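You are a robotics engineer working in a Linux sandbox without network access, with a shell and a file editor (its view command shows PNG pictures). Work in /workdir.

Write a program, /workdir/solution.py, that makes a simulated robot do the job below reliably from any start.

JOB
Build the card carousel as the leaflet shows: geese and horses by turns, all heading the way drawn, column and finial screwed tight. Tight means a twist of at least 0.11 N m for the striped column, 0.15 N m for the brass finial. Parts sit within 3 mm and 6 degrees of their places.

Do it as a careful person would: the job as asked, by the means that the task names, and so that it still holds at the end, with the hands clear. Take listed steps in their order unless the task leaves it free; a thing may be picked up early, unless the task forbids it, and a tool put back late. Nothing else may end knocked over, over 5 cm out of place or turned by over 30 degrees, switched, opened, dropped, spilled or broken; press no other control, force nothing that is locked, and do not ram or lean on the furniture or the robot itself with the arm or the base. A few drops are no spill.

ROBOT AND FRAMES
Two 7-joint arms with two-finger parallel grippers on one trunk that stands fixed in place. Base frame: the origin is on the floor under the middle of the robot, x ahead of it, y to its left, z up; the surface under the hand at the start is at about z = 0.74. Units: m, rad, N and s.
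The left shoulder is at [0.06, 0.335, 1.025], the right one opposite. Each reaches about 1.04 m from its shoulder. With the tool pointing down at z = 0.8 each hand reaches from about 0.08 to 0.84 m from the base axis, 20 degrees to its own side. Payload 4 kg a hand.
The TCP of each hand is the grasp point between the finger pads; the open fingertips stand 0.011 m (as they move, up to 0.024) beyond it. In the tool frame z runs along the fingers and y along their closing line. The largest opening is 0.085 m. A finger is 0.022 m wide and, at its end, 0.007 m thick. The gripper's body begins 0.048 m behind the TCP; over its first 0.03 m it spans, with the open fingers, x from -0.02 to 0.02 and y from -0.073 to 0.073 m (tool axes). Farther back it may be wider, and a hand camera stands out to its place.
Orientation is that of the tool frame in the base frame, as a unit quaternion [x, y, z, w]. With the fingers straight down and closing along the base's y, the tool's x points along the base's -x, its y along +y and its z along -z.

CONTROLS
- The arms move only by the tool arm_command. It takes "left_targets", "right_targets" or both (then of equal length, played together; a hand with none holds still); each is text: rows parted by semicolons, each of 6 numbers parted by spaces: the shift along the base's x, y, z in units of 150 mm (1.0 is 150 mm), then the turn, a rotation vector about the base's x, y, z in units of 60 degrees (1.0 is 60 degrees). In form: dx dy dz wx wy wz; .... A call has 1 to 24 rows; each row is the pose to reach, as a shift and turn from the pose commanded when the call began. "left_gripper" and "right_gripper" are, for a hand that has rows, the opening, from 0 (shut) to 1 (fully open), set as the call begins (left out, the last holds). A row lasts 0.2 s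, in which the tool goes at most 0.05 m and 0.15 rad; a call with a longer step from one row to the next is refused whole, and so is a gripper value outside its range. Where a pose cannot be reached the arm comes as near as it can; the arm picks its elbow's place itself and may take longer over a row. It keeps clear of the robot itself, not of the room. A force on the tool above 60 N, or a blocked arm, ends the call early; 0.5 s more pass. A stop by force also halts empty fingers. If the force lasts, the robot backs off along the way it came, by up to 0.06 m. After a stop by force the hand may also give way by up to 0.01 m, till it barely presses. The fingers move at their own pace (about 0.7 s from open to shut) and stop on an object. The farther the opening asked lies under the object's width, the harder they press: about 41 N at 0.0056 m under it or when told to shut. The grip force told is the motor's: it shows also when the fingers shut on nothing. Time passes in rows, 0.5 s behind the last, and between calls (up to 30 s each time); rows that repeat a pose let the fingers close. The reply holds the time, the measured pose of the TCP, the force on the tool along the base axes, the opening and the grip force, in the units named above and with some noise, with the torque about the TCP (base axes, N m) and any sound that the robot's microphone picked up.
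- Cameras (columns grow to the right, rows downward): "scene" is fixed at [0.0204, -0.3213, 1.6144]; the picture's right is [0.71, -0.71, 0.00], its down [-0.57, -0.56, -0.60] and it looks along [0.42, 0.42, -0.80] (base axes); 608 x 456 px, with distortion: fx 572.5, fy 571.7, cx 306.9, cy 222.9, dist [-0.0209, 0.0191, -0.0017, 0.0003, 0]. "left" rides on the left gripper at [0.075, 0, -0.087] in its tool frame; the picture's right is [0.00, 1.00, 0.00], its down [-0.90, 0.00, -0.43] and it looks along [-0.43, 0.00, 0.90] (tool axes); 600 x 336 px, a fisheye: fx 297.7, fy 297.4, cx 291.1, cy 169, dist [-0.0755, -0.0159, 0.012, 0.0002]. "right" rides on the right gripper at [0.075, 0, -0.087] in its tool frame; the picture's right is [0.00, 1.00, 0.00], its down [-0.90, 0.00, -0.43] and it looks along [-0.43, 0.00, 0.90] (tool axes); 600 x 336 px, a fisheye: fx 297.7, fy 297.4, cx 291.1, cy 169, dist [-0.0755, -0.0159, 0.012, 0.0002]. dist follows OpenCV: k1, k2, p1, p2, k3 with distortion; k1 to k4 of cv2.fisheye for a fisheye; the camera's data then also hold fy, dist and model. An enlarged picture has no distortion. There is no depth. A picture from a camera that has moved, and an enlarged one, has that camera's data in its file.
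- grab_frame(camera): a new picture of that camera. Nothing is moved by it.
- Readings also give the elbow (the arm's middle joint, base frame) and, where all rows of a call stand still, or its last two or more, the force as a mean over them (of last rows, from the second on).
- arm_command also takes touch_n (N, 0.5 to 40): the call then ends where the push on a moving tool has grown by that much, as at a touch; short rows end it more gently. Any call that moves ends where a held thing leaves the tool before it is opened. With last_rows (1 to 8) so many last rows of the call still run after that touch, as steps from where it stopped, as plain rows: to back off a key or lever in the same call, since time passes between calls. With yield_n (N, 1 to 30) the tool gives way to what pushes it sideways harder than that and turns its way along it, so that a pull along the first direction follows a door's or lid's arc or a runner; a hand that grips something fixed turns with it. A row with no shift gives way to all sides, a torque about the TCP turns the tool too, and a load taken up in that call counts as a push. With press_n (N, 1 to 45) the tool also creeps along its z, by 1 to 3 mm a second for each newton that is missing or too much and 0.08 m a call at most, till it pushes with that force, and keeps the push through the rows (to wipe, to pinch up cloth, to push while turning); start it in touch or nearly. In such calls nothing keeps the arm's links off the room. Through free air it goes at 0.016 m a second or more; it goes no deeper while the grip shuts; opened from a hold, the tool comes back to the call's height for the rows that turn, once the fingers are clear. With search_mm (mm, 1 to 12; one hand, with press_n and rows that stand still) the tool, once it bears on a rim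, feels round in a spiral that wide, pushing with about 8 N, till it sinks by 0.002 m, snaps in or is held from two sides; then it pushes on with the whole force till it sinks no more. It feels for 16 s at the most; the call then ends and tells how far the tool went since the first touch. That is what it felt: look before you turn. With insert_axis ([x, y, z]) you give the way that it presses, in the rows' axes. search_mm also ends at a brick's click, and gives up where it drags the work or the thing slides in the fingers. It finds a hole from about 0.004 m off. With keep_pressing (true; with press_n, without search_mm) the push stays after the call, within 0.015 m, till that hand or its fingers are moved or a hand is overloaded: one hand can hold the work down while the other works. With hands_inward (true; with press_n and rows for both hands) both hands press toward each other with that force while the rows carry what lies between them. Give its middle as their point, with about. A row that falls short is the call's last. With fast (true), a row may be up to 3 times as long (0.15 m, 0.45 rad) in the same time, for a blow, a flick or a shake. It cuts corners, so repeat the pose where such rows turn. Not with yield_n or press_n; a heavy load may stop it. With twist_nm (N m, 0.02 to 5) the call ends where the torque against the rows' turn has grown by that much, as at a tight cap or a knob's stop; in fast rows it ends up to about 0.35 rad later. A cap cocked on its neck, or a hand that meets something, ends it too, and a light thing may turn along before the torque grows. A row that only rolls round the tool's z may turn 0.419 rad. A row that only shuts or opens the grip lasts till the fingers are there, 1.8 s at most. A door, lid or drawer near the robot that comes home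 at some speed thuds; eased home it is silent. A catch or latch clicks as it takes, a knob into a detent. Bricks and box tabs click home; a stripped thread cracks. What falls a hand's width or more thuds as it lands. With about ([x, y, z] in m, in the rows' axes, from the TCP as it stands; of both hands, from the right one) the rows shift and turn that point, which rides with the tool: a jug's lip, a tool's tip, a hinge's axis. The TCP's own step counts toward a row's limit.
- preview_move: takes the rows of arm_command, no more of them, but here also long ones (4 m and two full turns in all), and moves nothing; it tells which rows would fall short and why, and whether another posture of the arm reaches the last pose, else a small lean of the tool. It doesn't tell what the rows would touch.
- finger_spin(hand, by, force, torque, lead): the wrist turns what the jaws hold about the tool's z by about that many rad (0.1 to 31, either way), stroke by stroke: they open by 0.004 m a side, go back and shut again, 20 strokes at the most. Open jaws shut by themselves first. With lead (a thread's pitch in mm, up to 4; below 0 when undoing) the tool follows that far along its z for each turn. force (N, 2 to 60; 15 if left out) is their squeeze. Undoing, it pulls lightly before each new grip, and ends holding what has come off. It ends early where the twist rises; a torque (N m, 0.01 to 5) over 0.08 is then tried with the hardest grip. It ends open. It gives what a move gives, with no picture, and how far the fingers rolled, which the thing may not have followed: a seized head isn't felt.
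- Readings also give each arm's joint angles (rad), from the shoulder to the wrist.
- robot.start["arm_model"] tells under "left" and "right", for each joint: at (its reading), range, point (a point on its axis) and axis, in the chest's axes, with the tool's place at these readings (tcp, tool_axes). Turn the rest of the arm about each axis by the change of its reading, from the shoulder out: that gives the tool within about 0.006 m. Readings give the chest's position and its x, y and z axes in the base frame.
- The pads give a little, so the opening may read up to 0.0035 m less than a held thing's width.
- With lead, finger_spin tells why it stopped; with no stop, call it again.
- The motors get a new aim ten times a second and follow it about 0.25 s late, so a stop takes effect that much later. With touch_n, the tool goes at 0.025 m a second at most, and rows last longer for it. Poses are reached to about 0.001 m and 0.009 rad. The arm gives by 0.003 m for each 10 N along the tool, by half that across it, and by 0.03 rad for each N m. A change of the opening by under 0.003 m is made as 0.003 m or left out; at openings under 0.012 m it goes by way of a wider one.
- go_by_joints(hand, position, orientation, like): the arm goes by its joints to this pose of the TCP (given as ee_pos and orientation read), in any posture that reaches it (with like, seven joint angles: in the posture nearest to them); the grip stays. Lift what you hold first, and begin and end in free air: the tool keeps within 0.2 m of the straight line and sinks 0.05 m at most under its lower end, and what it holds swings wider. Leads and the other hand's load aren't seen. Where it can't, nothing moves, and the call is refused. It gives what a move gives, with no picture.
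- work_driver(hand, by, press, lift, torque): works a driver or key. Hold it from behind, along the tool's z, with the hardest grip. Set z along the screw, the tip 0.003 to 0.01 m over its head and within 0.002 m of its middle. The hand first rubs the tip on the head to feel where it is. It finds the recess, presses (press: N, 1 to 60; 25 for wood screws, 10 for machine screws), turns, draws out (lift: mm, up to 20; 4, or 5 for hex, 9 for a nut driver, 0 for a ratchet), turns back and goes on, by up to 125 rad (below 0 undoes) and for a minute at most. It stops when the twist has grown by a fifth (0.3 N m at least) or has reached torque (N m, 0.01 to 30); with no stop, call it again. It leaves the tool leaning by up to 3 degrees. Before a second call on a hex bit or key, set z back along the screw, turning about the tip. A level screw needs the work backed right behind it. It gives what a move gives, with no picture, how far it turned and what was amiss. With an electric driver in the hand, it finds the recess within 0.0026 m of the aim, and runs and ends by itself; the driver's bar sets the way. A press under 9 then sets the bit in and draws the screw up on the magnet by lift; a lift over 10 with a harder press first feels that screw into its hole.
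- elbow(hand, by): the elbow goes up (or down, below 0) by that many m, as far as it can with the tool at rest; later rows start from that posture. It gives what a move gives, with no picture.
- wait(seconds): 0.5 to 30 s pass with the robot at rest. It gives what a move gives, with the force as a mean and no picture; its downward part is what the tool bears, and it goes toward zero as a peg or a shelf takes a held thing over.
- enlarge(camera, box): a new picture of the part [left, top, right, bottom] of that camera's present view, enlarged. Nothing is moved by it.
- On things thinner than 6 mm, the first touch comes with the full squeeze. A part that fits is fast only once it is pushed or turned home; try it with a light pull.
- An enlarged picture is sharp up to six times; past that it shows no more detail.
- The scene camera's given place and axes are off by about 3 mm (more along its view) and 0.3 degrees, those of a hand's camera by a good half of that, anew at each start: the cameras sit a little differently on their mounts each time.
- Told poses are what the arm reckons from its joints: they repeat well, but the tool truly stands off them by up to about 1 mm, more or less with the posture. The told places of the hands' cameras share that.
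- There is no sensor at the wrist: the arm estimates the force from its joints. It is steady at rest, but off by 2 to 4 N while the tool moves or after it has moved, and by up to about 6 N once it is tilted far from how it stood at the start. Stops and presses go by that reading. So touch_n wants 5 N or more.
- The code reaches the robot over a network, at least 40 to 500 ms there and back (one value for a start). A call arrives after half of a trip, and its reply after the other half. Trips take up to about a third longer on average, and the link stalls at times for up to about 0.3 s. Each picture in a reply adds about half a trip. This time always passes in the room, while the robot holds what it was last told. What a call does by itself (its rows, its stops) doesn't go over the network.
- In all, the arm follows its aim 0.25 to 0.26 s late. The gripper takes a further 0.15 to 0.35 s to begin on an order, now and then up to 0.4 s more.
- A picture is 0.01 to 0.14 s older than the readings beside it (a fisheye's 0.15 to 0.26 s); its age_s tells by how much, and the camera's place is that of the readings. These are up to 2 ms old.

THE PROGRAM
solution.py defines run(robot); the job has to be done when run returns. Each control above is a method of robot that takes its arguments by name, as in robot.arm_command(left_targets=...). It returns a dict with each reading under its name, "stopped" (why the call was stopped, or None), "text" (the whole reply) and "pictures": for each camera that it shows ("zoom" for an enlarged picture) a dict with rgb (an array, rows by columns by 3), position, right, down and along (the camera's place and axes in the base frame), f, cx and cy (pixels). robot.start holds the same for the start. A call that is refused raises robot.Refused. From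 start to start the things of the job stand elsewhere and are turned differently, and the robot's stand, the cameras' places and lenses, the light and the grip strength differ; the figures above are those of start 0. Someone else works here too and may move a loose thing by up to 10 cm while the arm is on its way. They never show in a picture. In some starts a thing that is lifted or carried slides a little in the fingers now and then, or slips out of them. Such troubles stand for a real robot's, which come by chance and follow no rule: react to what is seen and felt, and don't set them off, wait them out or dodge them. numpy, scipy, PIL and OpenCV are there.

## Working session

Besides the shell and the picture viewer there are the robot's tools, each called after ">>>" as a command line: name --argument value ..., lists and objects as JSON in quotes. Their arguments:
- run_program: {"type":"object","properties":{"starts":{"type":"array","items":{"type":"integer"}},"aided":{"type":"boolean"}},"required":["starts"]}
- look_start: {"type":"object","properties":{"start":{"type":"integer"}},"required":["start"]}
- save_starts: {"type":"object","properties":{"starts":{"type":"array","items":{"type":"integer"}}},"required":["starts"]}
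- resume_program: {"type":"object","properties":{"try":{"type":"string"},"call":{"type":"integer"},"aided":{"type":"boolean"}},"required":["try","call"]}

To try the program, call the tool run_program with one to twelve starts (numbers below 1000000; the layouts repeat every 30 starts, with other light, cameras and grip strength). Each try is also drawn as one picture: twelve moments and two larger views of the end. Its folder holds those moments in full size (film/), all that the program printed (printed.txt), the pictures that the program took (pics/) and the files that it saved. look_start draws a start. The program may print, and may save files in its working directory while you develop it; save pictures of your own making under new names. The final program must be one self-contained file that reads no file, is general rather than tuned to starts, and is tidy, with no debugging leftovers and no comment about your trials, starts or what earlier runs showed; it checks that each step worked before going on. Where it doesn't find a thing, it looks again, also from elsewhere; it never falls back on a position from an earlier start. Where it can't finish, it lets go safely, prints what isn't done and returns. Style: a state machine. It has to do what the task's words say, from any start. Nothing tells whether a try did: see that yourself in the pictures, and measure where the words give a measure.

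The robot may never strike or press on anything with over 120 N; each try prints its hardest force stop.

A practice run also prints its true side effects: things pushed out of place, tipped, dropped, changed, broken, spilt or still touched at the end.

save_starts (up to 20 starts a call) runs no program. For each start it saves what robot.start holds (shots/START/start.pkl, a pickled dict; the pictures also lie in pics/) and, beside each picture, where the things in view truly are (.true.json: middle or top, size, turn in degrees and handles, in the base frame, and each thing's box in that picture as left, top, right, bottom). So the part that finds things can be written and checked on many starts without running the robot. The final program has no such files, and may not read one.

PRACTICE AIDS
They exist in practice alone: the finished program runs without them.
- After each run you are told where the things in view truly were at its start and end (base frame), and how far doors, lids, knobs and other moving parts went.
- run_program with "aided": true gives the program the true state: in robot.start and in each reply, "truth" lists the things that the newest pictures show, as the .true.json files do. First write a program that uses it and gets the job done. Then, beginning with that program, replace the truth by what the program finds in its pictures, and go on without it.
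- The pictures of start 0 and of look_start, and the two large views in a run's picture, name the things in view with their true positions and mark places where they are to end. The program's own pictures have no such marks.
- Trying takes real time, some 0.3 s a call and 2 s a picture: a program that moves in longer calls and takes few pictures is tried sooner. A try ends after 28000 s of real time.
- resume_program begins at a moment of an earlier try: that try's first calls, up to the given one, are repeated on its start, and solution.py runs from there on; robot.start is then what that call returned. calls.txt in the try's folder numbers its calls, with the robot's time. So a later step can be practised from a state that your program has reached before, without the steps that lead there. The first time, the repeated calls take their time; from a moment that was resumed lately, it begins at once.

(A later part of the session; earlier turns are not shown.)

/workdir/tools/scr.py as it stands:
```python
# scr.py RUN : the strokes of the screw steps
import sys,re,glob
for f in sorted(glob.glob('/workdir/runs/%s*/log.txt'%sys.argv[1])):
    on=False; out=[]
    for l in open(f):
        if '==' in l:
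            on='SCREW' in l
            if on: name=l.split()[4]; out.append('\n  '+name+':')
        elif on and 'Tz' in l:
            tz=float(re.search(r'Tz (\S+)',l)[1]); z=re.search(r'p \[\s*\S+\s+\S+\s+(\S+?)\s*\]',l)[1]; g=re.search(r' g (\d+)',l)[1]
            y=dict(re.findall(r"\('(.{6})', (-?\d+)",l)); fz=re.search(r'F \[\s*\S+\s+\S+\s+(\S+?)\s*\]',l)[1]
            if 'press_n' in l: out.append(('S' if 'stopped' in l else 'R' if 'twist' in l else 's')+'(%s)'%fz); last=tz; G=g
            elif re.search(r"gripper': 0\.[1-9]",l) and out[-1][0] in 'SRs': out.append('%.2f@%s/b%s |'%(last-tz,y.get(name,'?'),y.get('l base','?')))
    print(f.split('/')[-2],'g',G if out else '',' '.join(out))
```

```bash
cd /workdir; cat src/40_plan.py src/45_eyes.py
```

```text
# ---------------------------------------------------------------- plans

HOVER = 25 * MM


def cheapest(options, further_cost, confirm, tries=40):
    """Of options (cost, ...), the one whose cost plus its further cost is least and that is confirmed, or None.

    Further costs are worked out only as far as is needed, and so many options are put to the test at the most.
    """
    heap = [(cost, k, False, option) for k, (cost, *option) in enumerate(options)]
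    heapify(heap)
    while heap and heap[0][0] < np.inf and tries:
        cost, k, complete, option = heappop(heap)
        if not complete:
            heappush(heap, (cost + further_cost(*option), k, True, option))
        elif confirm(*option):
            return (cost, *option)
        tries -= complete
    return None


def tightness(gap, least, easy):
    """The cost of passing something at this distance."""
    return np.inf if gap < least else 2 * max(0.0, (easy - gap) / (easy - least)) ** 2


def detour(hand, pose):
    return 0.5 * np.linalg.norm(pose.p - hand.pose.p, axis=-1) + 0.04 * turn_between(pose, hand.pose)


def over(tool, opening, top, margin=HOVER):
    """The tool's pose drawn back from a thing with this top, till the fingers are above it by the margin."""
    lowest = tool.point(np.concatenate(finger_surfaces(opening)))[:, 2].min()
    return tool.shifted((top + margin - lowest) * way_out(tool))


class Pilot:
    """Moves the hands through free air, one at a time and with the other one out of the way."""

    def __init__(self, hands, room):
        self.hands, self.room = hands, room

    def other(self, hand):
        return self.hands[hand is self.hands[0]]

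    def bulk(self, hand):
        """Points on the hand and on what it holds, in the tool's axes."""
        points, load = hand_surface(round(hand.width, 3)), self.room.load_of(hand)
        return np.concatenate([points, load.pose(Pose()).point(load.part.kind.surface)]) if load else points

    def reaches(self, hand, pose, *onward):
        """Whether the arm gets to this pose, and from there straight to the onward ones."""
        self.park(self.other(hand))
        return any(hand.can_follow(hand.way(hand.pose, pose, straighten=share), *onward) for share in (0, 1))

    def travel(self, hand, goal):
        self.park(self.other(hand))
        self.go(hand, goal)

    def park(self, hand):
        if np.linalg.norm(hand.pose.p - hand.rest.p) > 10 * MM:
            self.go(hand, hand.rest)

    def go(self, hand, goal):
        """Up, across and down to the goal, as low and as straight as is clear and within reach."""
        start, points = hand.pose, self.bulk(hand)
        aside = heading(bearing(goal.p - start.p) + np.pi / 2)
        bows = [(0.0, 0 * EZ, 0), (0.2, 0 * EZ, 1), (0.5, 0.08 * EZ, 1), (0.9, 0.16 * EZ, 1)]
        bows += [(0.2 + 4 * abs(k), k * aside, 0.5) for k in (-0.2, -0.1, 0.1, 0.2)]
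        options = [(4 * rise + cost, *(Pose(at_height(p.p, max(p.p[2], min(start.p[2], goal.p[2]) + rise)), p.R)
                                       for p in (start, goal)), bow, straighten)
                   for rise in np.arange(0, 0.3, 0.02) for cost, bow, straighten in bows]

        def further_cost(*option):
            way = hand.way(*option)
            effort = hand.effort(way, 1.3).max()
            clear = effort < np.inf and all(
                pose.point(points)[:, 2].min() > MAT_Z + 10 * MM and self.room.gap(pose.point(points)) > 14 * MM
                for pose in [way[0]] + thinned(way, 0.02, 0.1))
            return 0.3 * effort if clear else np.inf

        choice = cheapest(options, further_cost, lambda *option: hand.can_follow(hand.way(*option), goal))
        if not choice:
            raise Trouble(f"no clear way for the {hand.side} hand")
        way = hand.way(*choice[1:])
        if way.p[0, 2] > start.p[2] + 0.1 * MM:
            hand.move(way[0])
            way = hand.way(hand.pose, *choice[2:])
        hand.follow(way)
        if way.p[-1, 2] > goal.p[2] + 0.1 * MM:
            hand.move(goal)


class Planner:
    """Chooses hands, grips, places and viewpoints that the arms reach with room to spare."""

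    def __init__(self, pilot):
        self.pilot, self.hands, self.room = pilot, pilot.hands, pilot.room
        self.random = np.random.default_rng(0)
        self.doubt = 0.0  # how readily the cheapest choice is passed over

    def choose(self, options, further_cost, confirm):
        return cheapest([(cost - self.doubt * self.random.gumbel(), *option) for cost, *option in options],
                        further_cost, confirm)

    def access(self, part, pose, grip):
        """The cost of bringing an open hand down to a part at this pose, and away again."""
        on_axis_of_carousel = level_distance(pose.p, self.room.carousel.p) < 10 * MM
        without = [part] + (self.room.mounted() if on_axis_of_carousel else [])
        tool = pose @ grip.tool
        points = tool.point(hand_surface(grip.opening))
        if self.room.over_floor(points) < 0:
            return np.inf
        return tightness(min(self.room.gap(points + rise * way_out(tool), without) for rise in (0, 0.03, 0.06)),
                         2 * MM, 14 * MM)

    def place(self, hand, part, grip, places, previews=40):
        """The best of the places (cost, pose) for a part that is held like this, as (cost, pose)."""
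        tools = Pose.stack([pose for _, pose in places]) @ grip.tool
        rise = np.clip(part.kind.mouth + 40 * MM - places[0][1].p[2], 0.1 if part.kind in FIGURES else 0.05, 0.1) * EZ
        effort = np.maximum(hand.effort(tools), hand.effort(tools.shifted(rise)))

        def confirm(pose):
            return not previews or self.pilot.reaches(hand, pose.shifted(rise) @ grip.tool, pose @ grip.tool)

        return cheapest([(cost + e, pose) for (cost, pose), e in zip(places, effort)],
                        lambda pose: self.access(part, pose, grip), confirm, max(previews, 1))

    def transfer(self, part, places):
        """The best way to take a part to one of the places, as (cost, hand, grip); None if there is none."""
        def further_cost(hand, grip):
            cost = self.access(part, part.pose, grip)
            place = cost < np.inf and self.place(hand, part, grip, places, previews=0)
            return cost + place[0] if place else np.inf

        def confirm(hand, grip):
            tool = part.pose @ grip.tool
            return (self.pilot.reaches(hand, over(tool, grip.opening, part.top, 2 * HOVER), tool)
                    and self.place(hand, part, grip, places, previews=3))

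        choices = part.kind.lying_grips if part.lying else part.kind.grips
        if not places or not choices:
            return None
        tools, options = Pose.stack([part.pose @ grip.tool for grip in choices]), []
        for hand in self.hands:
            costs = np.maximum(hand.effort(tools), hand.effort(tools.shifted(0.08 * EZ))) + 0.3 * detour(hand, tools)
            options += [(cost + grip.dislike, hand, grip) for cost, grip in zip(costs, choices)]
        return self.choose(options, further_cost, confirm)

    def way_stations(self, part):
        """Places on the mat for a part that cannot go to its seat in one grip: upright, or else laid handily."""
        if part.kind.foot:
            return []
        spots = self.room.free_spots(part, part.kind.radius + 30 * MM)[:14]
        places = [(0.02 * k, Pose(spot).spun(yaw)) for k, spot in enumerate(spots) for yaw in degrees(0, 360, 20)]
        if part.lying:
            steep = LAID.inverse() @ Pose(part.kind.middle[2] * EX, tool_axes(0, -45 * DEG))
            for spot in self.room.free_spots(part, part.kind.size + 20 * MM)[:8]:
                for pose in part.kind.lying(30 * DEG, (MAT_Z,)):
                    pose = pose.shifted(at_height(spot, 0))
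                    places.append((2.5 + min(hand.effort(pose @ steep) for hand in self.hands), pose))
        return places

    def turning(self, parts, angle):
        """The best way to turn one of these mounted parts about the carousel's axis, as (cost, hand, part, grip)."""
        def poses(part, grip):
            tool = part.pose @ grip.tool
            arc = [tool.turned(a * EZ, self.room.carousel.p) for a in np.linspace(0, angle, 9)]
            return [over(tool, grip.opening, part.top)] + arc

        return self.choose([(grip.dislike + hand.effort(Pose.stack(poses(part, grip))).max(), hand, part, grip)
                            for hand in self.hands for part in parts for grip in part.kind.grips],
                           lambda hand, part, grip: self.access(part, part.pose, grip),
                           lambda hand, part, grip: self.pilot.reaches(hand, *poses(part, grip)))

    def viewpoint(self, hands, target, size, part=None, unlike=None, yaws=degrees(0, 360, 15), tilts=(-15, 0, 12, 25)):
        """The best hand and pose from which to look at the target point, as (cost, hand, pose).

        It suits the part, if one is given, and differs well from the view given as unlike.
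        """
        def further_cost(hand, pose):
            sight_line = line((pose @ CAMERA).p, target, 24)[:-2, 0]
            in_the_way = part and self.room.gap(sight_line, [part]) < 8 * MM
            return tightness(self.room.gap(pose.point(self.pilot.bulk(hand))), 15 * MM, 30 * MM) + (1.0 if in_the_way else 0.0)

        sight = CAMERA.R @ unit([0, -0.14, 1])
        poses = [Pose(target, tool_axes(yaw, tilt * DEG)) @ Pose(-CAMERA.p - (size + 0.16 + farther) * sight)
                 for yaw in yaws for tilt in tilts for farther in (0, 0.05)]
        stacked = Pose.stack(poses)
        costs = 2 * np.linalg.norm(stacked.p - target, axis=1)
        if part:
            _, across, along = np.abs((stacked.R @ sight) @ part.pose.R).T
            costs += 6 * np.maximum(0, along - np.cos(28 * DEG)) ** 0.5
            if part.kind.period == 2 * np.pi:
                costs += (2 if unlike else 4) * np.maximum(0, 0.6 - across)
        if unlike:
            costs += 30 * np.maximum(0, (stacked.R @ sight) @ unit(target - unlike.eye) - np.cos(35 * DEG))
        return self.choose([(cost, hand, pose) for hand in hands
                            for cost, pose in zip(costs + hand.effort(stacked) + detour(hand, stacked), poses)],
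                           further_cost, self.pilot.reaches)

    def sighting(self, axes, target):
        """A pose from which the target point is seen past the load, with these axes if that can be."""
        hand, points = self.room.load.hand, self.pilot.bulk(self.room.load.hand)
        ahead, aside = (0.03, 0.45) if self.room.load.part.kind.radius > 40 * MM else (-0.12, 0.25)
        poses = [Pose(target, axes).spun(yaw) @ Pose(-CAMERA.p - distance * sight) for yaw in degrees(-90, 91, 30)
                 for sight in unit([(ahead, aside, 1), (ahead, -aside, 1)]) for distance in np.arange(0.13, 0.36, 0.015)]
        stacked = Pose.stack(poses)
        costs = (hand.effort(stacked) + 0.3 * detour(hand, stacked) + 1.5 * turn_between(stacked, Pose(R=axes))
                 + 8 * np.linalg.norm((stacked @ CAMERA).p - target, axis=1))
        return self.choose(zip(costs, poses), lambda pose: tightness(self.room.gap(pose.point(points)), 18 * MM, 25 * MM),
                           lambda pose: self.pilot.reaches(hand, pose))

    def station(self, hand, camera, tilt):
        """A pose with the camera at this point, turned as nearly away from the robot as the arm likes."""
        options = [(0.15 * a ** 2, Pose(camera, tool_axes(np.pi + a, tilt)) @ Pose(-CAMERA.p)) for a in degrees(-60, 61, 15)]
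        return cheapest(options, hand.effort, lambda pose: self.pilot.reaches(hand, pose))


# ---------------------------------------------------------------- looking

SURVEY_STATIONS = [(0.42, 0.17, 0), (0.42, 0.17, -25), (0.58, 0.17, -30), (0.50, 0.36, -25)]  # x, |y|, tilt
GLIMPSED, SEEN, WELL_SEEN = 0.33, 0.45, 0.7  # shares of an outline that have an edge on them


class Eyes:
    """Looks with the hands' cameras, and keeps up to date where things are thought to be."""

    def __init__(self, planner):
        self.planner, self.pilot, self.hands, self.room = planner, planner.pilot, planner.hands, planner.room
        self.surveys = 0
        self.views = []  # of the last survey, each with the hand that took it

    def overlook(self):
        """Takes whole pictures of the table with the free hands, each time from other places."""
        free = [hand for hand in self.hands if not self.room.load_of(hand)]
        elsewhere = 0.04 * min(self.surveys, 1) * heading(2.4 * self.surveys)
        self.surveys, self.views = self.surveys + 1, []
        for hand in free:
            sides = (hand.sense,) if len(free) == 2 else (hand.sense, -0.5 * hand.sense)
            for x, y, tilt in [(x, side * y, tilt) for side in sides for x, y, tilt in SURVEY_STATIONS]:
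                choice = self.planner.station(hand, elsewhere + [x, y, 1.12], tilt * DEG)
                if choice:
                    self.pilot.travel(hand, choice[1])
                    if hand.width < FULL_OPENING - 3 * MM:
                        hand.grip(FULL_OPENING)
                    self.views.append((hand, hand.glance()))

    def read_views(self, next_part):
        if not self.views:
            raise Trouble("no hand gets a view of the table")
        casts = {hand: colour_cast([view for other, view in self.views if other is hand]) for hand in dict(self.views)}
        for hand, view in self.views:
            view.set_mount(hand.mount_error)
        self.room.read(Survey([view for _, view in self.views], [casts[hand] for hand, _ in self.views]), next_part)

    def calibrate(self, hand):
        """Looks at the base from all sides, to learn how the camera sits on this hand."""
        base, views, poses = self.room.parts[0], [], []
        top = base.pose.point(BASE_HEIGHT * EZ)
        around = bearing(top - SHOULDER[hand.side]) + hand.sense * degrees(40, 321, 56)
        for yaw, tilts in zip(around, 3 * [(0, -15), (25, 12, 0)]):
            choice = self.planner.viewpoint([hand], top, 0.05, yaws=yaw + degrees(-20, 21, 10), tilts=tilts)
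            if choice:
                self.pilot.travel(hand, choice[2])
                views.append(hand.look(top, BASE_RADIUS + 12 * MM))
                pose, support = find(views[-1:], base_shape, base.pose, leeway(9, 9, 7, (0.6, 0.6, 0)))
                if support < SEEN:
                    raise Trouble("the base is not where it was seen")
                poses.append(pose)
        if len(views) < 3:
            raise Trouble(f"the {hand.side} hand cannot look at the base from enough sides")
        self.room.move_carousel(Pose(at_height(hand.calibrate(views, base_shape, poses, MAT_Z).p, 0)))

    def from_two_sides(self, part, size):
        """Enlarged pictures of all within this size about a part's middle; a mounted one's carousel is measured too."""
        hands, views = self.hands, []
        while len(views) < 2:
            choice = self.planner.viewpoint(hands, part.middle, size, part, views and views[0])
            if not choice:
                raise Trouble(f"no hand can look at the {part.kind.name}")
            _, hand, pose = choice
            self.pilot.travel(hand, pose)
            if part.mounted and not views:
                self.locate_carousel(hand)
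            hands = [hand]
            views.append(hand.look(part.middle, size + (8 if part.mounted else 20) * MM))
        return views

    @staticmethod
    def fit_freely(views, kind, pose, support):
        """From the best fit of a part as it ought to stand, the same or a clearly better one in any attitude."""
        spans = leeway(4, 4, 5, (8, 8, 6 if kind.period else 0))
        free, free_support = find(views, kind.shape, pose, spans, pose @ Pose(kind.middle))
        return (free, free_support) if free_support > support + 0.08 else (pose, support)

    def examine(self, part):
        """Measures a loose part that has been spotted; returns whether it is there."""
        kind, views = part.kind, self.from_two_sides(part, part.kind.size)
        fits = []
        for guess, spans in kind.guesses(part.pose):
            fits.append(find(views, kind.shape, guess, spans, guess @ Pose(kind.middle)))
            if fits[-1][1] > WELL_SEEN:
                break
        pose, support = self.fit_freely(views, kind, *max(fits, key=lambda found: found[1]))
        rivals = [other for other in FIGURES if kind in FIGURES and other is not kind]
        if support < SEEN or any(fit(views, other.shape, pose, leeway(1, 1, 1), pose)[1] > support for other in rivals):
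            return False
        part.pose = pose
        return True

    def inspect(self, part):
        """Where a mounted part truly is; None if it is not seen near its seat."""
        kind, views = part.kind, self.from_two_sides(part, part.kind.size)
        lean = 6 if kind.foot else 0
        spans = leeway(2, 2, 0, (lean, lean if kind is FLAG else 0, 6 if kind.period else 0))
        pose, support = self.fit_freely(views, kind, *find(views, kind.shape, part.pose, spans, part.pose @ Pose(5 * MM * EZ)))
        return pose if support > GLIMPSED else None

    def doubtful_figures(self):
        """The mounted figures that are not plainly seen to stand upright."""
        views = self.from_two_sides(self.room.mounted(COLUMN)[0], BASE_RADIUS + 10 * MM)
        fits = {part: find(views, part.kind.shape, part.pose, leeway(1, 1, 0, (6, 0, 0)), part.pose @ Pose(5 * MM * EZ))
                for part in self.room.mounted(*FIGURES)}
        return [part for part, (pose, support) in fits.items() if support < 0.4 or pose.lean > UPRIGHT]

    def last_look(self, hand, part):
        """Measures once more where a part is, from right above it.

        Of a flat part that is seen edge on, only the place and heading of its plane are measured.
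        """
        kind, view = part.kind, hand.look(part.middle, part.kind.size + 12 * MM)
        frame = Pose(part.middle).spun(bearing(hand.pose.R[:, 1]) - np.pi / 2)
        spans = leeway(0 if kind.foot else 5, 5, 0, (0, 0, 4 if kind.period or part.lying else 0))
        pose, support = find([view], kind.shape, part.pose, spans, frame)
        if support < GLIMPSED:
            raise Trouble(f"the {kind.name} is not where it was seen")
        part.pose = pose

    def look_past_load(self, hand, point, radius):
        view, load = hand.look(point, radius), self.room.load_of(hand)
        if load:
            view.blind(load.pose(view.tool).point(load.part.kind.surface))
        return view

    def locate_carousel(self, hand):
        """Measures where the carousel stands and how its deck is turned."""
        widest = self.room.widest()
        disc = self.room.carousel.shifted(widest.seat * EZ)
        view = self.look_past_load(hand, disc.point(10 * MM * EZ), CANOPY_RADIUS + 15 * MM)
        pose, support = find([view], self.room.carousel_shape(), disc, leeway(9, 9, 0, (0, 0, 29 if widest is DECK else 0)))
        if support < GLIMPSED:
            raise Trouble("the carousel is not where it was seen")
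        self.room.move_carousel(pose.shifted(-widest.seat * EZ))

    def sight(self, mouth):
        """Looks past the load at the carousel; mouth is where the load must go in, in the carousel's frame."""
        room, load = self.room, self.room.load
        choice = self.planner.sighting((room.carousel @ mouth @ load.grip.tool).R, at_height(room.carousel.p, mouth.p[2]))
        if not choice:
            raise Trouble(f"the carousel cannot be seen past the {load.part.kind.name}")
        self.pilot.travel(load.hand, choice[1])
        self.locate_carousel(load.hand)
        if load.part.kind not in FIGURES:
            if not self.measure_mouth(self.look_past_load(load.hand, room.carousel.point(mouth.p), 20 * MM), mouth, 3):
                raise Trouble(f"the place for the {load.part.kind.name} is not seen")

    def measure_mouth(self, view, mouth, span):
        """Corrects the carousel's place by the shaft's tip, hole or slot that the load must meet, if that is seen."""
        due = self.room.carousel @ mouth
        pose, support = find([view], self.room.load.part.kind.socket, due, leeway(span, span))
        if support > 0.5:
            self.room.move_carousel(self.room.carousel.shifted(pose.p - due.p))
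        return support > 0.5

    def measure_foot(self, mouth):
        """Measures the foot of a slim load and the mouth below it, in one picture."""
        load = self.room.load
        kind, view = load.part.kind, load.hand.look(load.pose().p - 8 * MM * EZ, 25 * MM)
        self.measure_mouth(view, mouth, 1.6)
        self.note_load(view, *find([view], kind.foot, load.pose(view.tool), leeway(12, 2.5), blank=kind.beyond_foot))

    def measure_load(self):
        """Measures how the load sits in the fingers."""
        load = self.room.load
        kind, view = load.part.kind, load.hand.look(load.pose().point(load.part.kind.middle), load.part.kind.size + 10 * MM)
        pads = view.tool @ Pose(10 * MM * EZ)
        found = find([view], kind.shape, load.pose(view.tool), leeway(4, 0.8, 2, (0.6, 3, 0)), pads)
        if found[1] < WELL_SEEN:
            slid = find([view], kind.shape, load.pose(view.tool), leeway(8, 0.8, 10, (0.6, 15, 0)), pads)
            found = slid if slid[1] > found[1] + 0.08 else found
        self.note_load(view, *found)

    def note_load(self, view, pose, support):
        if support < GLIMPSED:
            raise Trouble(f"the {self.room.load.part.kind.name} is not seen in the fingers")
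        self.room.load.place_at(pose, view.tool)
```

```bash
cd /workdir; cat src/50_job.py
```

```text
# ---------------------------------------------------------------- the job

class State(Enum):
    SURVEY = auto()
    CALIBRATE = auto()
    FIND = auto()
    PICK = auto()
    RELAY = auto()
    MOUNT = auto()
    SCREW = auto()
    CHECK = auto()
    STRAIGHTEN = auto()
    TURN_DECK = auto()
    REVIEW = auto()
    RECOVER = auto()
    FINISH = auto()
    DONE = auto()


PROBES = millimetres((0, 0, 0), (0, 0, 0), (1.8, 0, 0), (-1.8, 0, 0), (0, 1.3, 0), (0, -1.3, 0), (3.5, 0, 0), (-3.5, 0, 0))
STROKE, SHORT_STROKE, SNUG, PRESS = 180 * DEG, 24 * DEG, 8 * DEG, 4.0
TROUBLES_PER_STEP, RELAYS_PER_STEP, STRAIGHTENINGS_PER_PART = 6, 5, 3


class Job:
    def __init__(self, robot):
        self.link = Link(robot)
        self.hands = [Hand(self.link, side) for side in ("left", "right")]
        self.room = Room()
        self.pilot = Pilot(self.hands, self.room)
        self.planner = Planner(self.pilot)
        self.eyes = Eyes(self.planner)
        self.calibrated = self.reviewed = False
        self.part = None  # the part of this step, once it is chosen
        self.troubles, self.relays, self.misses, self.straightenings = Counter(), Counter(), Counter(), Counter()
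        self.state = State.SURVEY

    @property
    def step(self):
        return len(STEPS) - len(self.room.to_do())

    def run(self):
        while self.state is not State.DONE:
            self.planner.doubt = 0.04 * self.troubles[self.step]
            try:
                self.state = getattr(self, self.state.name.lower())()
            except Trouble as trouble:
                print(f"{self.state.name}: {trouble}")
                self.troubles[self.step] += 1
                self.state = State.RECOVER if self.troubles[self.step] < TROUBLES_PER_STEP else State.FINISH

    def pending(self):
        """The state in which the job goes on."""
        if not self.calibrated:
            return State.CALIBRATE
        if self.room.load:
            return State.RELAY if self.room.load.source.lean > 45 * DEG else State.MOUNT
        self.part = self.part or next((part for part in self.room.mounted() if not part.checked), None)
        if self.part and self.part.mounted:
            return State.SCREW if self.part.kind.twist and not self.part.tight else State.CHECK
        if not self.room.to_do():
            return State.FINISH
        return State.REVIEW if self.room.to_do()[0] is CANOPY and not self.reviewed else State.FIND

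    # ------------------------------------------------------------ states

    def survey(self):
        """Looks over the whole table."""
        self.eyes.overlook()
        self.eyes.read_views(self.part)
        return self.pending()

    def calibrate(self):
        """Learns how each camera sits on its hand, and reads the survey anew with that."""
        for hand in self.hands:
            self.eyes.calibrate(hand)
        self.calibrated, self.room.mat, self.room.holders = True, None, []
        self.eyes.read_views(self.part)
        return State.FIND

    def find(self):
        """Takes a close look where the survey has spotted the next part, until it is found."""
        kind, room = self.room.to_do()[0], self.room
        spotted = [part for part in room.loose(kind) if part.pose]
        if spotted and self.part not in spotted:
            self.part = min(spotted, key=lambda part: level_distance(part.pose.p, room.carousel.p))
        while spotted and self.part.pose:
            if self.eyes.examine(self.part):
                room.leads = []
                return State.PICK
            self.part.pose = room.leads.pop(0) if room.leads else None
        raise Trouble(f"the {kind.name} is not in sight")

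    def pick(self):
        """Takes the part with a grip that also suits its seat, or else a place on the way there."""
        part, kind = self.part, self.part.kind
        direct = not part.lying and self.planner.transfer(part, self.room.seats(kind))
        plan = direct or self.planner.transfer(part, self.planner.way_stations(part))
        if not plan and kind in FIGURES and self.planner.transfer(part, [(0.0, part.pose)]):
            return State.TURN_DECK
        if not plan:
            raise Trouble(f"no hand can get at the {kind.name}")
        _, hand, grip = plan
        self.reach_for(hand, part, grip)
        self.take_hold(hand, grip)
        self.room.load = Load(hand, part, grip, part.pose)
        closing = hand.pose.R[:, 1]
        self.room.load.place_at(part.pose.shifted(dot(hand.pose.p - part.middle, closing) * closing))
        on_shaft = kind not in FIGURES and level_distance(part.pose.p, self.room.carousel.p) < 10 * MM
        self.rise(hand, (HOVER + (kind.mouth - part.pose.p[2] if on_shaft else 0)) * EZ, 4 * MM)
        return State.MOUNT if direct else State.RELAY

    def relay(self):
        """Sets the part down so that the next grip is a better one."""
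        load = self.room.load
        self.relays[self.step] += 1
        choice = self.planner.place(load.hand, load.part, load.grip, self.planner.way_stations(load.part) + [(5.0, load.source)])
        if not choice or self.relays[self.step] > RELAYS_PER_STEP:
            raise Trouble(f"the {load.part.kind.name} cannot be brought to its seat")
        self.set_down(choice[1])
        return State.FIND

    def mount(self):
        """Puts the part in the hand onto the carousel."""
        room, load = self.room, self.room.load
        hand, kind = load.hand, load.part.kind
        choice = self.planner.place(hand, load.part, load.grip, room.seats(kind))
        if not choice:
            return State.RELAY
        seat = room.carousel.inverse() @ choice[1]
        mouth, rest = (Pose(at_height(seat.p, z), seat.R) for z in (kind.mouth, kind.seat + kind.thread))
        self.eyes.sight(mouth)
        self.pilot.travel(hand, room.carousel @ mouth.shifted(HOVER * EZ) @ load.grip.tool)
        if kind.foot:
            self.eyes.measure_foot(mouth)
        else:
            self.eyes.measure_load()
        self.line_up(room.carousel @ mouth @ Pose(PROBES[self.misses[load.part] % len(PROBES)]))
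        foot = self.lower_to(rest.p[2], lightly=kind in FIGURES)
        if foot.p[2] < (mouth.p[2] + rest.p[2]) / 2:
            room.add_to_carousel(load.part, room.carousel @ rest)
            self.let_go()
            return self.pending()
        load.place_at(Pose(at_height(foot.p, kind.mouth), foot.R))  # it bears on the rim, which tells its true height
        self.rise(hand, HOVER * EZ, 4 * MM)
        self.misses[load.part] += 1
        if self.misses[load.part] % 4 == 0:
            raise Trouble(f"the {kind.name} does not go into its seat")
        return State.MOUNT

    def screw(self):
        """Turns the part clockwise, stroke by stroke, until there have been three signs that it is tight."""
        part, kind = self.part, self.part.kind
        choice = self.planner.turning([part], -STROKE - SNUG)
        if not choice:
            raise Trouble(f"no hand can turn the {kind.name}")
        _, hand, _, grip = choice
        self.reach_for(hand, part, grip)
        start, signs = part.pose @ grip.tool, 0
        for _ in range(24):
            ahead = THREAD_TURNS - SHORT_STROKE / 2 - part.turned
            turned, stopped, twist = self.stroke(hand, grip, np.clip(ahead, SHORT_STROKE, STROKE))
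            more = stopped + (twist > kind.twist + 0.02) + (twist > 2 * kind.twist)
            part.turned, signs = part.turned + turned, signs + more if more or ahead < 0 else 0
            if signs >= 3:
                part.pose, part.tight = Pose(at_height(self.room.carousel.p, kind.seat), part.pose.R), True
                self.clear_of(hand, part)
                return State.CHECK
            hand.roll(turned, 0.4)
            hand.move(start)
        raise Trouble(f"the {kind.name} does not get tight")

    def check(self):
        """Looks whether the part sits in its place."""
        part = self.part
        pose = self.eyes.inspect(part)
        if not pose or np.linalg.norm(pose.p - part.pose.p) > 2.5 * MM or pose.lean > 5.5 * DEG:
            part.pose, part.mounted = (part.pose, True) if part.tight else (pose or part.pose, False)
            raise Trouble(f"the {part.kind.name} does not sit in its place")
        if part.kind in FIGURES and pose.lean > UPRIGHT and self.straightenings[part] < STRAIGHTENINGS_PER_PART:
            return State.STRAIGHTEN
        part.checked, self.part = True, None
        return self.pending()

    def straighten(self):
        """Pinches a figure that leans in its slot, which draws it upright."""
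        self.straightenings[self.part] += 1
        self.lead_round([self.part], 0.0)
        return State.CHECK

    def turn_deck(self):
        """Turns the deck by one of its figures, to bring the free seats within reach."""
        self.relays[self.step] += 1
        if self.relays[self.step] > RELAYS_PER_STEP or not self.lead_round(self.room.mounted(*FIGURES), 45 * DEG):
            raise Trouble(f"no seat for the {self.part.kind.name} is within reach")
        return State.FIND

    def review(self):
        """Looks at all figures once more, before the canopy covers them."""
        for part in self.eyes.doubtful_figures():
            part.checked = False
        self.reviewed = True
        return self.pending()

    def recover(self):
        """Frees the hands, and has everything looked at anew."""
        load = self.room.load
        if load and not load.hand.holds(load.grip):
            load.part.pose, self.room.load = load.pose(), None
        for hand in self.hands:
            hand.settle()
            if hand.pose.p[2] < 1.0:
                if not self.room.load_of(hand) and hand.reading("grasp_force") > 5:
                    hand.grip(hand.width + 12 * MM)
                hand.shift(min(0.1, 1.02 - hand.pose.p[2]) * way_out(hand.pose), 0.012)
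                hand.settle()
        return State.SURVEY

    def finish(self):
        """Puts down what is still held, clears the hands and tells what is not done."""
        undone = [kind.name for kind in self.room.to_do()]
        letting_go = [self.recover, self.give_back, self.drop_gently] if undone else []
        for action in letting_go + [partial(self.pilot.park, hand) for hand in self.hands]:
            try:
                action()
            except Trouble as trouble:
                print(f"FINISH: {trouble}")
        print("Not done: " + ", ".join(undone) if undone else "The carousel is built.")
        return State.DONE

    # ------------------------------------------------------------ handling

    @staticmethod
    def rise(hand, by, step):
        stopped = hand.shift(by, step)
        if stopped:
            raise Trouble(f"the {hand.side} hand was stopped on its way up: {stopped}")

    def clear_of(self, hand, part):
        self.rise(hand, over(hand.pose, hand.width, part.top).p - hand.pose.p, 0.012)

    def reach_for(self, hand, part, grip):
        """Brings the open fingers round the part, after a last look from above."""
        self.pilot.travel(hand, over(part.pose @ grip.tool, grip.opening, part.top))
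        hand.grip(grip.opening)
        self.eyes.last_look(hand, part)
        self.descend(hand, part, grip)

    @staticmethod
    def descend(hand, part, grip):
        goal = part.pose @ grip.tool
        if abs(hand.width - grip.opening) > 2 * MM:
            hand.grip(grip.opening)
        hand.move(over(goal, grip.opening, part.top, 6 * MM))
        if hand.shift(goal.p - hand.pose.p, 4 * MM, touch_n=10):
            raise Trouble(f"the fingers met something on their way down to the {part.kind.name}")

    def take_hold(self, hand, grip):
        hand.grip(0.0)
        if not hand.holds(grip):
            raise Trouble(f"the fingers did not close on the {self.part.kind.name}")

    def lead_round(self, figures, angle):
        """Pinches one of these figures upright and leads it round by the angle; returns whether one was in reach."""
        choice = self.planner.turning(figures, angle)
        if choice:
            _, hand, figure, grip = choice
            grip = replace(grip, opening=grip.opening + 7 * MM)
            self.pilot.travel(hand, over(figure.pose @ grip.tool, grip.opening, figure.top))
            self.eyes.locate_carousel(hand)
            self.descend(hand, figure, grip)
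            self.take_hold(hand, grip)
            if angle:
                hand.roll(angle, 0.04, about=at_height(self.room.carousel.p - hand.pose.p, 0).tolist())
                self.room.move_carousel(self.room.carousel.spun(angle))
            hand.grip(grip.opening)
            self.clear_of(hand, figure)
        return bool(choice)

    def line_up(self, mouth):
        """Brings the load's foot down to just above this pose, correcting its way as it goes."""
        load = self.room.load
        for _ in range(7):
            foot = load.pose(load.hand.glance().tool)
            off, height = at_height(mouth.p - foot.p, 0), foot.p[2] - mouth.p[2]
            if height < 4.5 * MM and np.linalg.norm(off) < 0.6 * MM:
                return
            askew = turn_vector(mouth.R @ foot.R.T)
            askew = askew if np.linalg.norm(askew) > 0.7 * DEG else np.zeros(3)
            move = off + ((2.5 if 4.5 * MM < height < 12 * MM else 8) * MM - height) * EZ
            row = np.append(move - np.cross(askew, foot.p - load.hand.pose.p), askew)
            if load.hand.send([row * k / 4 for k in (1, 2, 3, 4, 4)], touch_n=9):
                return

    def lower_to(self, z, lightly=False):
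        """Lowers the load's foot to this height, or until it bears on something; returns the load's pose.

        Lightly, it ends a hair above that height: a push off the axis would rock the deck.
        """
        load, aim = self.room.load, z + (0.6 if lightly else -4) * MM
        for force in (6, 8):
            load.hand.shift((aim - load.pose().p[2]) * EZ, 1.3 * MM, touch_n=force)
            if not load.hand.holds(load.grip):
                raise Trouble(f"the {load.part.kind.name} has left the fingers")
            if load.pose().p[2] < z + 2 * MM:
                break
        return load.pose()

    def stroke(self, hand, grip, angle):
        """Grips, turns clockwise and lets go; returns the turn, whether a twist stopped it, and the twist at its end.

        Pressing down keeps the base from turning along. A stop by twist turns the hand back a little,
        so a short slow turn follows it.
        """
        self.take_hold(hand, grip)
        yaw = hand.pose.yaw
        stopped = bool(hand.roll(-angle, 0.16 if angle > SHORT_STROKE else 0.06, press_n=PRESS, twist_nm=0.25))
        if stopped:
            hand.roll(-SNUG, 0.04, press_n=PRESS)
        loaded = hand.reading("ft_torque")[2]
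        hand.grip(grip.opening)
        return wrap(yaw - hand.pose.yaw - angle / 2) + angle / 2, stopped, loaded - hand.reading("ft_torque")[2]

    def let_go(self):
        load, self.room.load = self.room.load, None
        load.hand.grip(load.grip.opening)
        self.clear_of(load.hand, load.part)

    def set_down(self, place):
        load = self.room.load
        self.pilot.travel(load.hand, place.shifted(HOVER * EZ) @ load.grip.tool)
        if not load.part.kind.foot:
            self.eyes.measure_load()
        self.line_up(place.shifted((TAB_LENGTH if load.part.kind.foot else 3 * MM) * EZ))
        self.lower_to(place.p[2])
        load.part.pose = place
        self.let_go()

    def give_back(self):
        if self.room.load:
            self.set_down(self.room.load.source)

    def drop_gently(self):
        """Lowers a load that could not be given back onto whatever is below it, and lets go."""
        load = self.room.load
        if load:
            load.hand.settle()
            load.hand.shift(-self.room.over_floor(load.pose().point(load.part.kind.surface)) * EZ, 4 * MM, touch_n=6)
            load.part.pose = load.pose()
            self.let_go()


def run(robot):
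    Job(robot).run()
```

```bash
cd /workdir; cat tools/st.sh tools/lg.sh tools/sol.sh tools/devhook.py tools/drops.py tools/sv2.py tools/build.sh; tools/st.sh 043; python3 tools/scr.py 043
```

```text
#!/bin/bash
# st.sh RUN : one block per start: troubles and last state
cd /workdir/runs
for r in $(ls -d $1* | sort -V); do echo "$r: $(grep '==' $r/log.txt | tail -1) | $(grep ' truth ' $r/log.txt | tail -1 | grep -o ', [0-9]*)' | tr -d ',) ' | tr '\n' ' ')"; grep -E '!!|TRUTH|DROP' $r/log.txt | sed 's/; the commanded.*//; s/stopped in row//; s/  */ /g; s/^/    /' | cut -c1-${2:-200}; done
#!/bin/bash
# lg.sh run [from-line] : short log
grep -v "^$" /workdir/runs/$1*/log.txt | sed -e 's/  */ /g; s/\[ /[/g; s/stopped in row/STOP row/; s/_gripper//; s/\([0-9]\.[0-9][0-9][0-9]\)[0-9]*/\1/g' | tail -n +${2:-1} | cut -c1-${3:-200}
#!/bin/bash
# sol.sh [state.pkl] [stop expr] [statement on job j]  -> dev stub
cd /workdir; bash tools/build.sh
S=${1:+\'/workdir/runs/$1\'}
cat > solution.py <<F
import sys; sys.path.insert(0,'/workdir/tools')
import devhook
from lib import *
def run(robot):
    devhook.G['stop']=lambda j: ${2:-sum(j.troubles.values())>0}
    j=devhook.make(robot,${S:-None})
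    ${3:-pass}
    j.run()
F
# development wrapper: logs, overlays, resume.
import sys,os,pickle,time,glob,io
sys.path.insert(0,'/workdir/tools')
import lib
from lib import *
np.set_printoptions(precision=1,suppress=True,linewidth=200)
KINDS={k.name:k for k in [BASE]+STEPS}
G=dict(n=0,calls=0,job=None,truth={},t0=time.time(),pics=True,stop=None,previews=0,after=None)
def log(*a):
    with open('log.txt','a') as f: print('[%d %.0fs]'%(G['calls'],time.time()-G['t0']),*a,file=f)
class P(pickle.Pickler):
    def persistent_id(s,o):
        if isinstance(o,Kind): return ('kind',o.name)
        if G['job'] is not None and o is G['job'].link.robot: return ('robot',0)
class U(pickle.Unpickler):
    def persistent_load(s,i): return KINDS[i[1]] if i[0]=='kind' else s.robot
def load(path,robot=None):
    u=U(open(path,'rb')); u.robot=robot; return u.load()
def dump(o,path): P(open(path,'wb')).dump(o)
def draw(v,shape,pose):
    im=np.nan_to_num(getattr(v,'raw',v.rgb)).astype(float); im[np.isnan(v.rgb[...,0])]*=[.6,.6,1.5]
    im=(255*(im.clip(0,255)/255)**.75).astype(np.uint8)[...,::-1].copy()
    for u in v.project(seen_outline(shape,pose,v)[:,0]): cv2.circle(im,tuple(int(x) for x in np.round(u*8).clip(-1e5,1e5)),9,(255,0,255),-1,cv2.LINE_AA,3)
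    return im
def freeze(view):
    v=View.__new__(View); v.__dict__.update(view.__dict__); v.nan=np.packbits(np.isnan(v.rgb[...,0])); v.rgb=None; v.raw=cv2.imencode('.png',v.raw)[1]; return v
def truth_of(kind,near):
    T=[t for t in G.get('last',[]) if t['name'].split()[-1]==kind.name]
    return min(T,key=lambda t:np.linalg.norm(np.array(t['centre'])-near)) if T else None
def tstr(kind,pose):
    m=pose.point(kind.middle); t=truth_of(kind,m)
    return '' if not t else 'TRUE d%s tilt %s yaw %s (est lean %.1f yaw %.0f)'%(((np.array(t['centre'])-m)*1000).round(),t['tilt'],t['yaw'],pose.lean/DEG,pose.yaw/DEG)
def cur():
    j=G['job']; return j.part.kind if j.part else (j.room.to_do()+[FLAG])[0]
def install():
    call0,view0,find0=Link.call,View.__init__,lib.find
    def vinit(s,*a): view0(s,*a); s.raw=s.rgb.astype(np.uint8)
    def find(views,shape,guess,spans,frame=None,blank=None):
        p,s=find0(views,shape,guess,spans,frame,blank); G['n']+=1; who=sys._getframe(1).f_code.co_name.replace('<dictcomp>','review'); f=guess
        kind=cur(); name='f%03d_%s_%s'%(G['n'],kind.name,who)
        log('  ',name,'sup %.2f'%s,'p',p.p*1000,'loc',(p.p-f.p)@f.R*1000,'rot',turn_vector(f.R.T@p.R)/DEG,tstr(kind,p) if shape is kind.shape or shape is kind.foot else '')
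        if G['pics']:
            cv2.imwrite(name+'.jpg',np.hstack([draw(v,shape,p) for v in views]),[1,88])
            if who!='fit_freely': pickle.dump(([freeze(v) for v in views],f,p,spans,frame,G.get('last')),open(name+'.pkl','wb'))
        return p,s
    def call(s,control,**a):
        if control!='preview_move': G['calls']+=1
        else: G['previews']+=1
        r=call0(s,control,**a); j=G['job']
        if control=='preview_move':
            if 'fall short' in r['text']: log('      preview',sys._getframe(2).f_code.co_name,[l[:150] for l in r['text'].split('\n') if 'fall short' in l])
            return r
        if r.get('pictures'): G['last']=r.get('truth') or []
        for t in r.get('truth') or []: G['truth'].setdefault(t['name'],[]).append((G['calls'],t))
        side='left' if 'left_targets' in a else 'right' if 'right_targets' in a else a.get('hand')
        opts={k:v for k,v in a.items() if 'targets' not in k and k not in('position','orientation','like')}
        extra=[l for l in r['text'].split('\n') if l and not l.startswith(('t:','left_','right_','chest','left joints','right joints','stopped'))] if side else []
        if side and (opts or r['stopped'] or extra):
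            log('     ',side[0],opts,'p',np.array(r[side+'_ee_pos'])*1000,'F',np.array(r[side+'_ft_force']),'Tz %.2f'%r[side+'_ft_torque'][2],'w %.1f g %.0f'%(r[side+'_width']*1000,r[side+'_grasp_force']),(r['stopped'] or '')[:90],[e[:140] for e in extra] or '',[(t['name'][-6:],t['yaw']) for t in r.get('truth') or [] if t['name'][-4:] in('nial','base','lumn')] if j.state is State.SCREW else '')
        if control=='grab_frame' and j.room.load and j.room.load.hand.side==a['camera']:
            ld=j.room.load; v=View(r['pictures'][a['camera']],ld.hand.mount_error)
            log('      glance foot',(ld.pose(v.tool).p*1000).round(2).tolist())
        if G['after']: G['after'](j,control,a,r)
        return r
    lib.find,Link.call,View.__init__=find,call,vinit
    for st in State:
        if st is State.DONE: continue
        def wrapped(s,f=getattr(Job,st.name.lower()),st=st):
            if s.state is not st: return f(s)
            log('==',st.name,cur().name,s.step,'t=%.0f'%s.link.readings['t'],'previews',G['previews'])
            if st in (State.FIND,State.FINISH) and s.step and G['truth']:
                T=[t for L in G['truth'].values() for c,t in L if c>G['calls']-8]; T={(t['name'],round(bearing(np.array(t['centre'])-s.room.carousel.p)*3/np.pi+.01)*(t['name'][9:12]!='dec')):t for t in T}
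                log('   truth',[(t['name'][9:12],round(t['centre'][2]*1000),t['tilt']) for t in T.values() if t['name'][9:12] in('goo','hor','dec') and level_distance(t['centre'],s.room.carousel.p)<.07])
            if G['stop'] and G['stop'](s): return State.DONE
            views=s.eyes.views; s.eyes.views=[] if s.calibrated else views; rd=s.link.readings; s.link.readings=None
            G['dump']=(G['calls'],G['previews'])
            dump(s,'state_%04d.pkl'%(G['calls']+G['previews'])); s.eyes.views=views; s.link.readings=rd
            try: return f(s)
            except Trouble as t: log('!! TROUBLE',t); raise
        setattr(Job,st.name.lower(),wrapped)
    rv=Eyes.read_views
    def read_views(s,*a):
        j=G['job']
        if G['pics']: pickle.dump([(h.side,v.raw,{k:x for k,x in v.__dict__.items() if k not in('rgb','raw')}) for h,v in s.views],open('views%d.pkl'%s.surveys,'wb'))
        if sum(j.troubles.values()):
            T={(t['name'],tuple(t['centre'])):t for L in G['truth'].values() for c,t in L if c>G['calls']-26}; pickle.dump(list(T.values()),open('truth%d.pkl'%s.surveys,'wb'))
            log('   TRUTH',[(t['centre'],t['yaw'],t['tilt']) for t in T.values() if t['name'].endswith(cur().name)])
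        rv(s,*a); log('   mat',s.room.mat.p*1000,round(s.room.mat.yaw/DEG),'leaflet',s.room.leaflet.p*1000,round(s.room.leaflet.yaw/DEG),'; '.join('%s %s'%(p.kind.name,(p.middle*1000).round() if p.pose else None) for p in s.room.parts if not p.mounted or p.kind is BASE))
    Eyes.read_views=read_views
    tr=Planner.transfer
    def transfer(s,part,places):
        r=tr(s,part,places)
        if r: t=part.pose@r[2].tool; log('   plan %.2f w%.0f o%.0f'%(r[0],r[2].width*1000,r[2].opening*1000),r[1].side,'z',t.R[:,2].round(2).tolist(),'x',t.R[:,0].round(2).tolist())
        return r
    Planner.transfer=transfer
install()
def make(robot,state=None):
    G.update(n=0,calls=0,previews=0,truth={},t0=time.time())
    if state:
        job=load(state,robot); job.link.readings=robot.start; G['calls']=int(state[-8:-4])
    else: job=Job(robot)
    G['job']=job
    if 't' not in robot.start or 'left_ee_pos' not in robot.start: job.link.call('wait',seconds=0.5)
    return job
def run(robot,state=None): make(robot,state).run()
# drops several parts, then saves a survey and close views of each
import devhook
from devhook import *
def run(robot):
    G['stop']=lambda j: j.step>=4 or sum(j.troubles.values())>3
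    j=make(robot); j.run(); room=j.room; rnd=np.random.default_rng(int(room.carousel.p[0]*1e6))
    todo=room.loose(GOOSE)[:2]+room.loose(HORSE)[:2]+room.loose(FLAG)+room.loose(FINIAL)
    for k,part in enumerate(todo):
        try:
            j.part=part; j.eyes.examine(part); j.pick(); load=room.load; c=room.carousel.p
            seat=j.planner.place(load.hand,part,load.grip,room.seats(part.kind))[1]
            share=[1,.3,.6,.05,rnd.uniform(.3,1),rnd.uniform(.2,.6)][k]
            p=load.source.p+share*(seat.p-load.source.p); p[2]=max(p[2]+.03,.81) if share==1 else .88+.05*rnd.random()+(.06 if part.kind is FLAG else 0)
            j.pilot.travel(load.hand,Pose(p,(seat if share>.5 else load.source).R).spun(rnd.normal()*.2*(share<1))@load.grip.tool)
            load.hand.send([[.004*i*rnd.choice([1]),0,0,0,0,0] for i in range(1,4)] if share<1 else [np.zeros(6)],**{load.hand.side+'_gripper':load.grip.opening/FULL_OPENING})
            room.load=None; part.pose=None; log('DROP',part.kind.name,p*1000); load.hand.shift(.08*EZ)
        except Trouble as t: log('!!',t); j.recover(); room.load=None
    j.part=None; j.eyes.overlook()
    pickle.dump([(h.side,v.raw,{k:x for k,x in v.__dict__.items() if k not in('rgb','raw')}) for h,v in j.eyes.views],open('viewsD.pkl','wb'))
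    T=list({(t['name'],tuple(t['centre'])):t for L in G['truth'].values() for c,t in L if c>G['calls']-18}.values()); pickle.dump(T,open('truthD.pkl','wb'))
    j.eyes.views=[]; rd=j.link.readings; j.link.readings=None; dump(j,'state_%04d.pkl'%(G['calls']+G['previews'])); j.link.readings=rd; log('DROPPED at',G['calls']+G['previews'])
    for n,t in enumerate(T):
        kind=KINDS.get(t['name'].split()[-1])
        if kind in(GOOSE,HORSE,FLAG,FINIAL) and t['tilt']>8:
            log('   fallen',t); part=Part(WASHER,Pose(t['centre']))
            try: pickle.dump(([freeze(v) for v in j.eyes.from_two_sides(part,kind.size)],t),open('fallen_%d_%s.pkl'%(n,kind.name),'wb'))
            except Trouble as e: log('!!',e)
# saved surveys of dev runs
from off import *
def views_of(path):
    out=[]
    for side,raw,d in pickle.load(open(path,'rb')):
        v=View.__new__(View); v.__dict__.update(d); v.raw=raw; v.rgb=raw.astype(np.float32); out.append((side,v))
    return out
def survey_of(path):
    V=views_of(path); casts={s:colour_cast([v for t,v in V if t==s]) for s in dict(V)}
    return Survey([v for _,v in V],[casts[s] for s,_ in V]),casts
def top(S,z,cols):
    "ortho picture and colour maps"
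    x,y=np.meshgrid(*[np.arange(n)*CELL+c for n,c in zip(S.size,S.corner)],indexing='ij'); P=np.stack([x,y,0*x+z],-1)
    C=np.array([np.where(v.sample(v.project(P),unhidden(v))[...,None]>.9,v.colours(P),np.nan) for v in S.views])
    import warnings; warnings.simplefilter('ignore')
    ims=[np.nan_to_num(np.nanmedian(C,0)).astype(np.uint8)[...,::-1]]+[np.dstack([S.level(c,z)]*3) for c in cols]
    return [np.ascontiguousarray(i[::-1,::-1]) for i in ims]
#!/bin/bash
# build.sh -> lib.py (all of src/)
cd /workdir; cat src/*.py > tools/lib.py; python3 -c "import sys; sys.path.insert(0,'tools'); import lib"
043_start49: [278 798s] == FIND goose 4 t=543 previews 140 | 0 0 
    [31 70s] !! TROUBLE the left camera's views of the base do not agree
    [49 98s] TRUTH [([0.435, 0.033, 0.759], -89.0, 0)]
    [73 157s] TRUTH [([0.435, 0.033, 0.759], -89.0, 0)]
    [296 859s] DROP goose [ 649.3 -122.5 810. ]
    [311 906s] !! no clear way for the right hand
    [327 975s] DROP horse [ 598.3 -146.3 890.4]
    [344 1030s] DROP horse [ 581.9 -316. 926.9]
    [346 1036s] !! the right arm did not get through: out of reach
    [361 1069s] DROP finial [ 554.2 -151.2 929.2]
    [381 1104s] DROPPED at 585
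043_start50: [222 563s] == RECOVER column 2 t=451 previews 176 | 0 
    [86 220s] !! TROUBLE the deck is not where it was seen
    [106 257s] TRUTH [([0.363, 0.281, 0.762], -90.0, 0), ([0.414, 0.218, 0.762], -89.0, 0)]
    [150 388s] !! TROUBLE the column is not in sight
    [169 420s] TRUTH [([0.642, 0.165, 0.755], 37.0, 90)]
    [186 477s] !! TROUBLE the column is not in sight
    [204 506s] TRUTH [([0.642, 0.165, 0.755], 37.0, 90)]
    [222 563s] !! TROUBLE the column is not in sight
    [238 607s] DROP goose [445. 27.2 810. ]
    [255 651s] DROP goose [ 527.8 -201. 898. ]
    [270 694s] DROP horse [487.9 -35.5 895.4]
    [285 732s] DROP horse [ 471.8 -195.1 911. ]
    [301 779s] DROP flag [473. -16.2 970.6]
    [317 821s] DROP finial [371.4 -14.4 911.3]
    [338 857s] DROPPED at 589
043_start51: [357 966s] == RECOVER goose 3 t=682 previews 192 | 0 
    [240 678s] !! TROUBLE the fingers did not close on the goose
    [262 715s] TRUTH [([0.474, -0.195, 0.801], -92.0, 0), ([0.548, -0.348, 0.801], -92.0, 0), ([0.551, -0.273, 0.801], -92.0, 0), ([0.475, -0.194, 0.802], -92.0, 1), ([0.476, -0.195, 0.801], -92.0, 2)
    [301 831s] !! TROUBLE the left arm did not get through: 2 (left hand): the force on the tool passed its limit at 82 N (the readings are from after the stop)
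    [321 862s] TRUTH [([0.476, -0.195, 0.801], -92.0, 2), ([0.556, -0.041, 0.824], 90.0, 1), ([0.551, -0.273, 0.801], -92.0, 0), ([0.571, -0.047, 0.827], 88.0, 12), ([0.552, -0.036, 0.828], 87.0, 11),
    [333 916s] !! TROUBLE the left arm did not get through: 2 (left hand): the force on the tool passed its limit at 85 N (the readings are from after the stop)
    [352 945s] TRUTH [([0.476, -0.195, 0.801], -92.0, 2), ([0.563, -0.042, 0.824], 88.0, 4), ([0.551, -0.273, 0.801], -92.0, 0), ([0.558, -0.042, 0.824], 88.0, 2), ([0.559, -0.042, 0.824], 88.0, 2), (
    [357 966s] !! TROUBLE the goose does not sit in its place
    [375 1025s] DROP goose [537.8 3.4 810. ]
    [393 1072s] !! the right arm did not get through: 5 (right hand): the held thing left the tool
    [410 1126s] DROP horse [544.5 -77.4 914.5]
    [427 1167s] DROP horse [ 468.9 -332. 888.1]
    [442 1204s] DROP flag [ 413. -191.9 979.4]
    [460 1250s] DROP finial [ 429.4 -173. 889.7]
    [484 1287s] DROPPED at 748
043_start52: [257 752s] == FIND goose 4 t=519 previews 119 | 0 0 
    [274 816s] DROP goose [493. 104.7 810. ]
    [289 858s] DROP goose [ 553.9 -165.2 915.9]
    [307 909s] DROP horse [495. 1.2 899.6]
    [324 962s] DROP horse [ 473.8 -164.4 889. ]
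    [341 1007s] DROP flag [445. -46.4 985.5]
    [356 1040s] DROP finial [449.2 -75.6 880.4]
    [376 1072s] DROPPED at 569
043_start53: [237 620s] == RECOVER column 2 t=475 previews 181 | 0 
    [120 316s] !! TROUBLE the column is not in sight
    [140 353s] TRUTH [([0.664, 0.07, 0.755], -16.0, 90)]
    [159 424s] !! TROUBLE the column is not in sight
    [177 456s] TRUTH [([0.664, 0.07, 0.755], -16.0, 90)]
    [196 517s] !! TROUBLE the column is not in sight
    [214 548s] TRUTH [([0.664, 0.07, 0.755], -16.0, 90)]
    [237 620s] !! TROUBLE the column is not in sight
    [254 670s] DROP goose [454. -53. 810.]
    [269 707s] DROP goose [ 529.3 -249.7 920.1]
    [288 764s] DROP horse [ 495.9 -105. 916.4]
    [303 807s] DROP horse [ 480.4 -321.7 892.1]
    [317 840s] DROP flag [462.5 -97.2 981.6]
    [332 874s] DROP finial [ 430.6 -111.6 923.1]
    [352 908s] DROPPED at 608
043_start49 g 43 
  column: R(3.9) 0.01@-13/b-89 | R(3.9) 0.01@168/b-88 | R(4.3) -0.05@-12/b-88 | S(-1.4) s(3.9) 0.02@-91/b-88 | R(4.3) 0.02@89/b-88 | R(3.7) 0.04@-91/b-89 | S(-0.9) s(3.7) 0.21@173/b-89 | S(-0.8) s(3.2) 0.50@162/b-94 | S(0.5) s(3.5) 0.35@154/b-102 |
043_start50 g  
043_start51 g 33 
  column: R(2.5) 0.18@-29/b-92 | S(0.) s(3.6) 0.02@-60/b-92 | R(3.4) -0.08@120/b-92 | S(1.5) s(4.5) 0.03@83/b-92 | R(4.8) -0.16@-97/b-92 | R(3.5) 0.09@83/b-92 | R(3.8) -0.09@-98/b-92 | R(4.6) 0.14@163/b-92 | S(1.) s(5.4) 0.32@147/b-97 | S(0.8) s(4.9) 0.36@137/b-107 |
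043_start52 g 21 
  column: R(2.9) 0.02@150/b-91 | R(3.3) 0.03@-30/b-91 | R(5.5) 0.01@150/b-91 | R(3.3) 0.04@-30/b-91 | R(3.2) 0.01@150/b-91 | R(2.1) 0.14@-18/b-91 | S(-2.7) s(5.6) 0.41@-31/b-91 | S(-0.4) s(4.5) 0.27@-30/b-91 |
043_start53 g  
```

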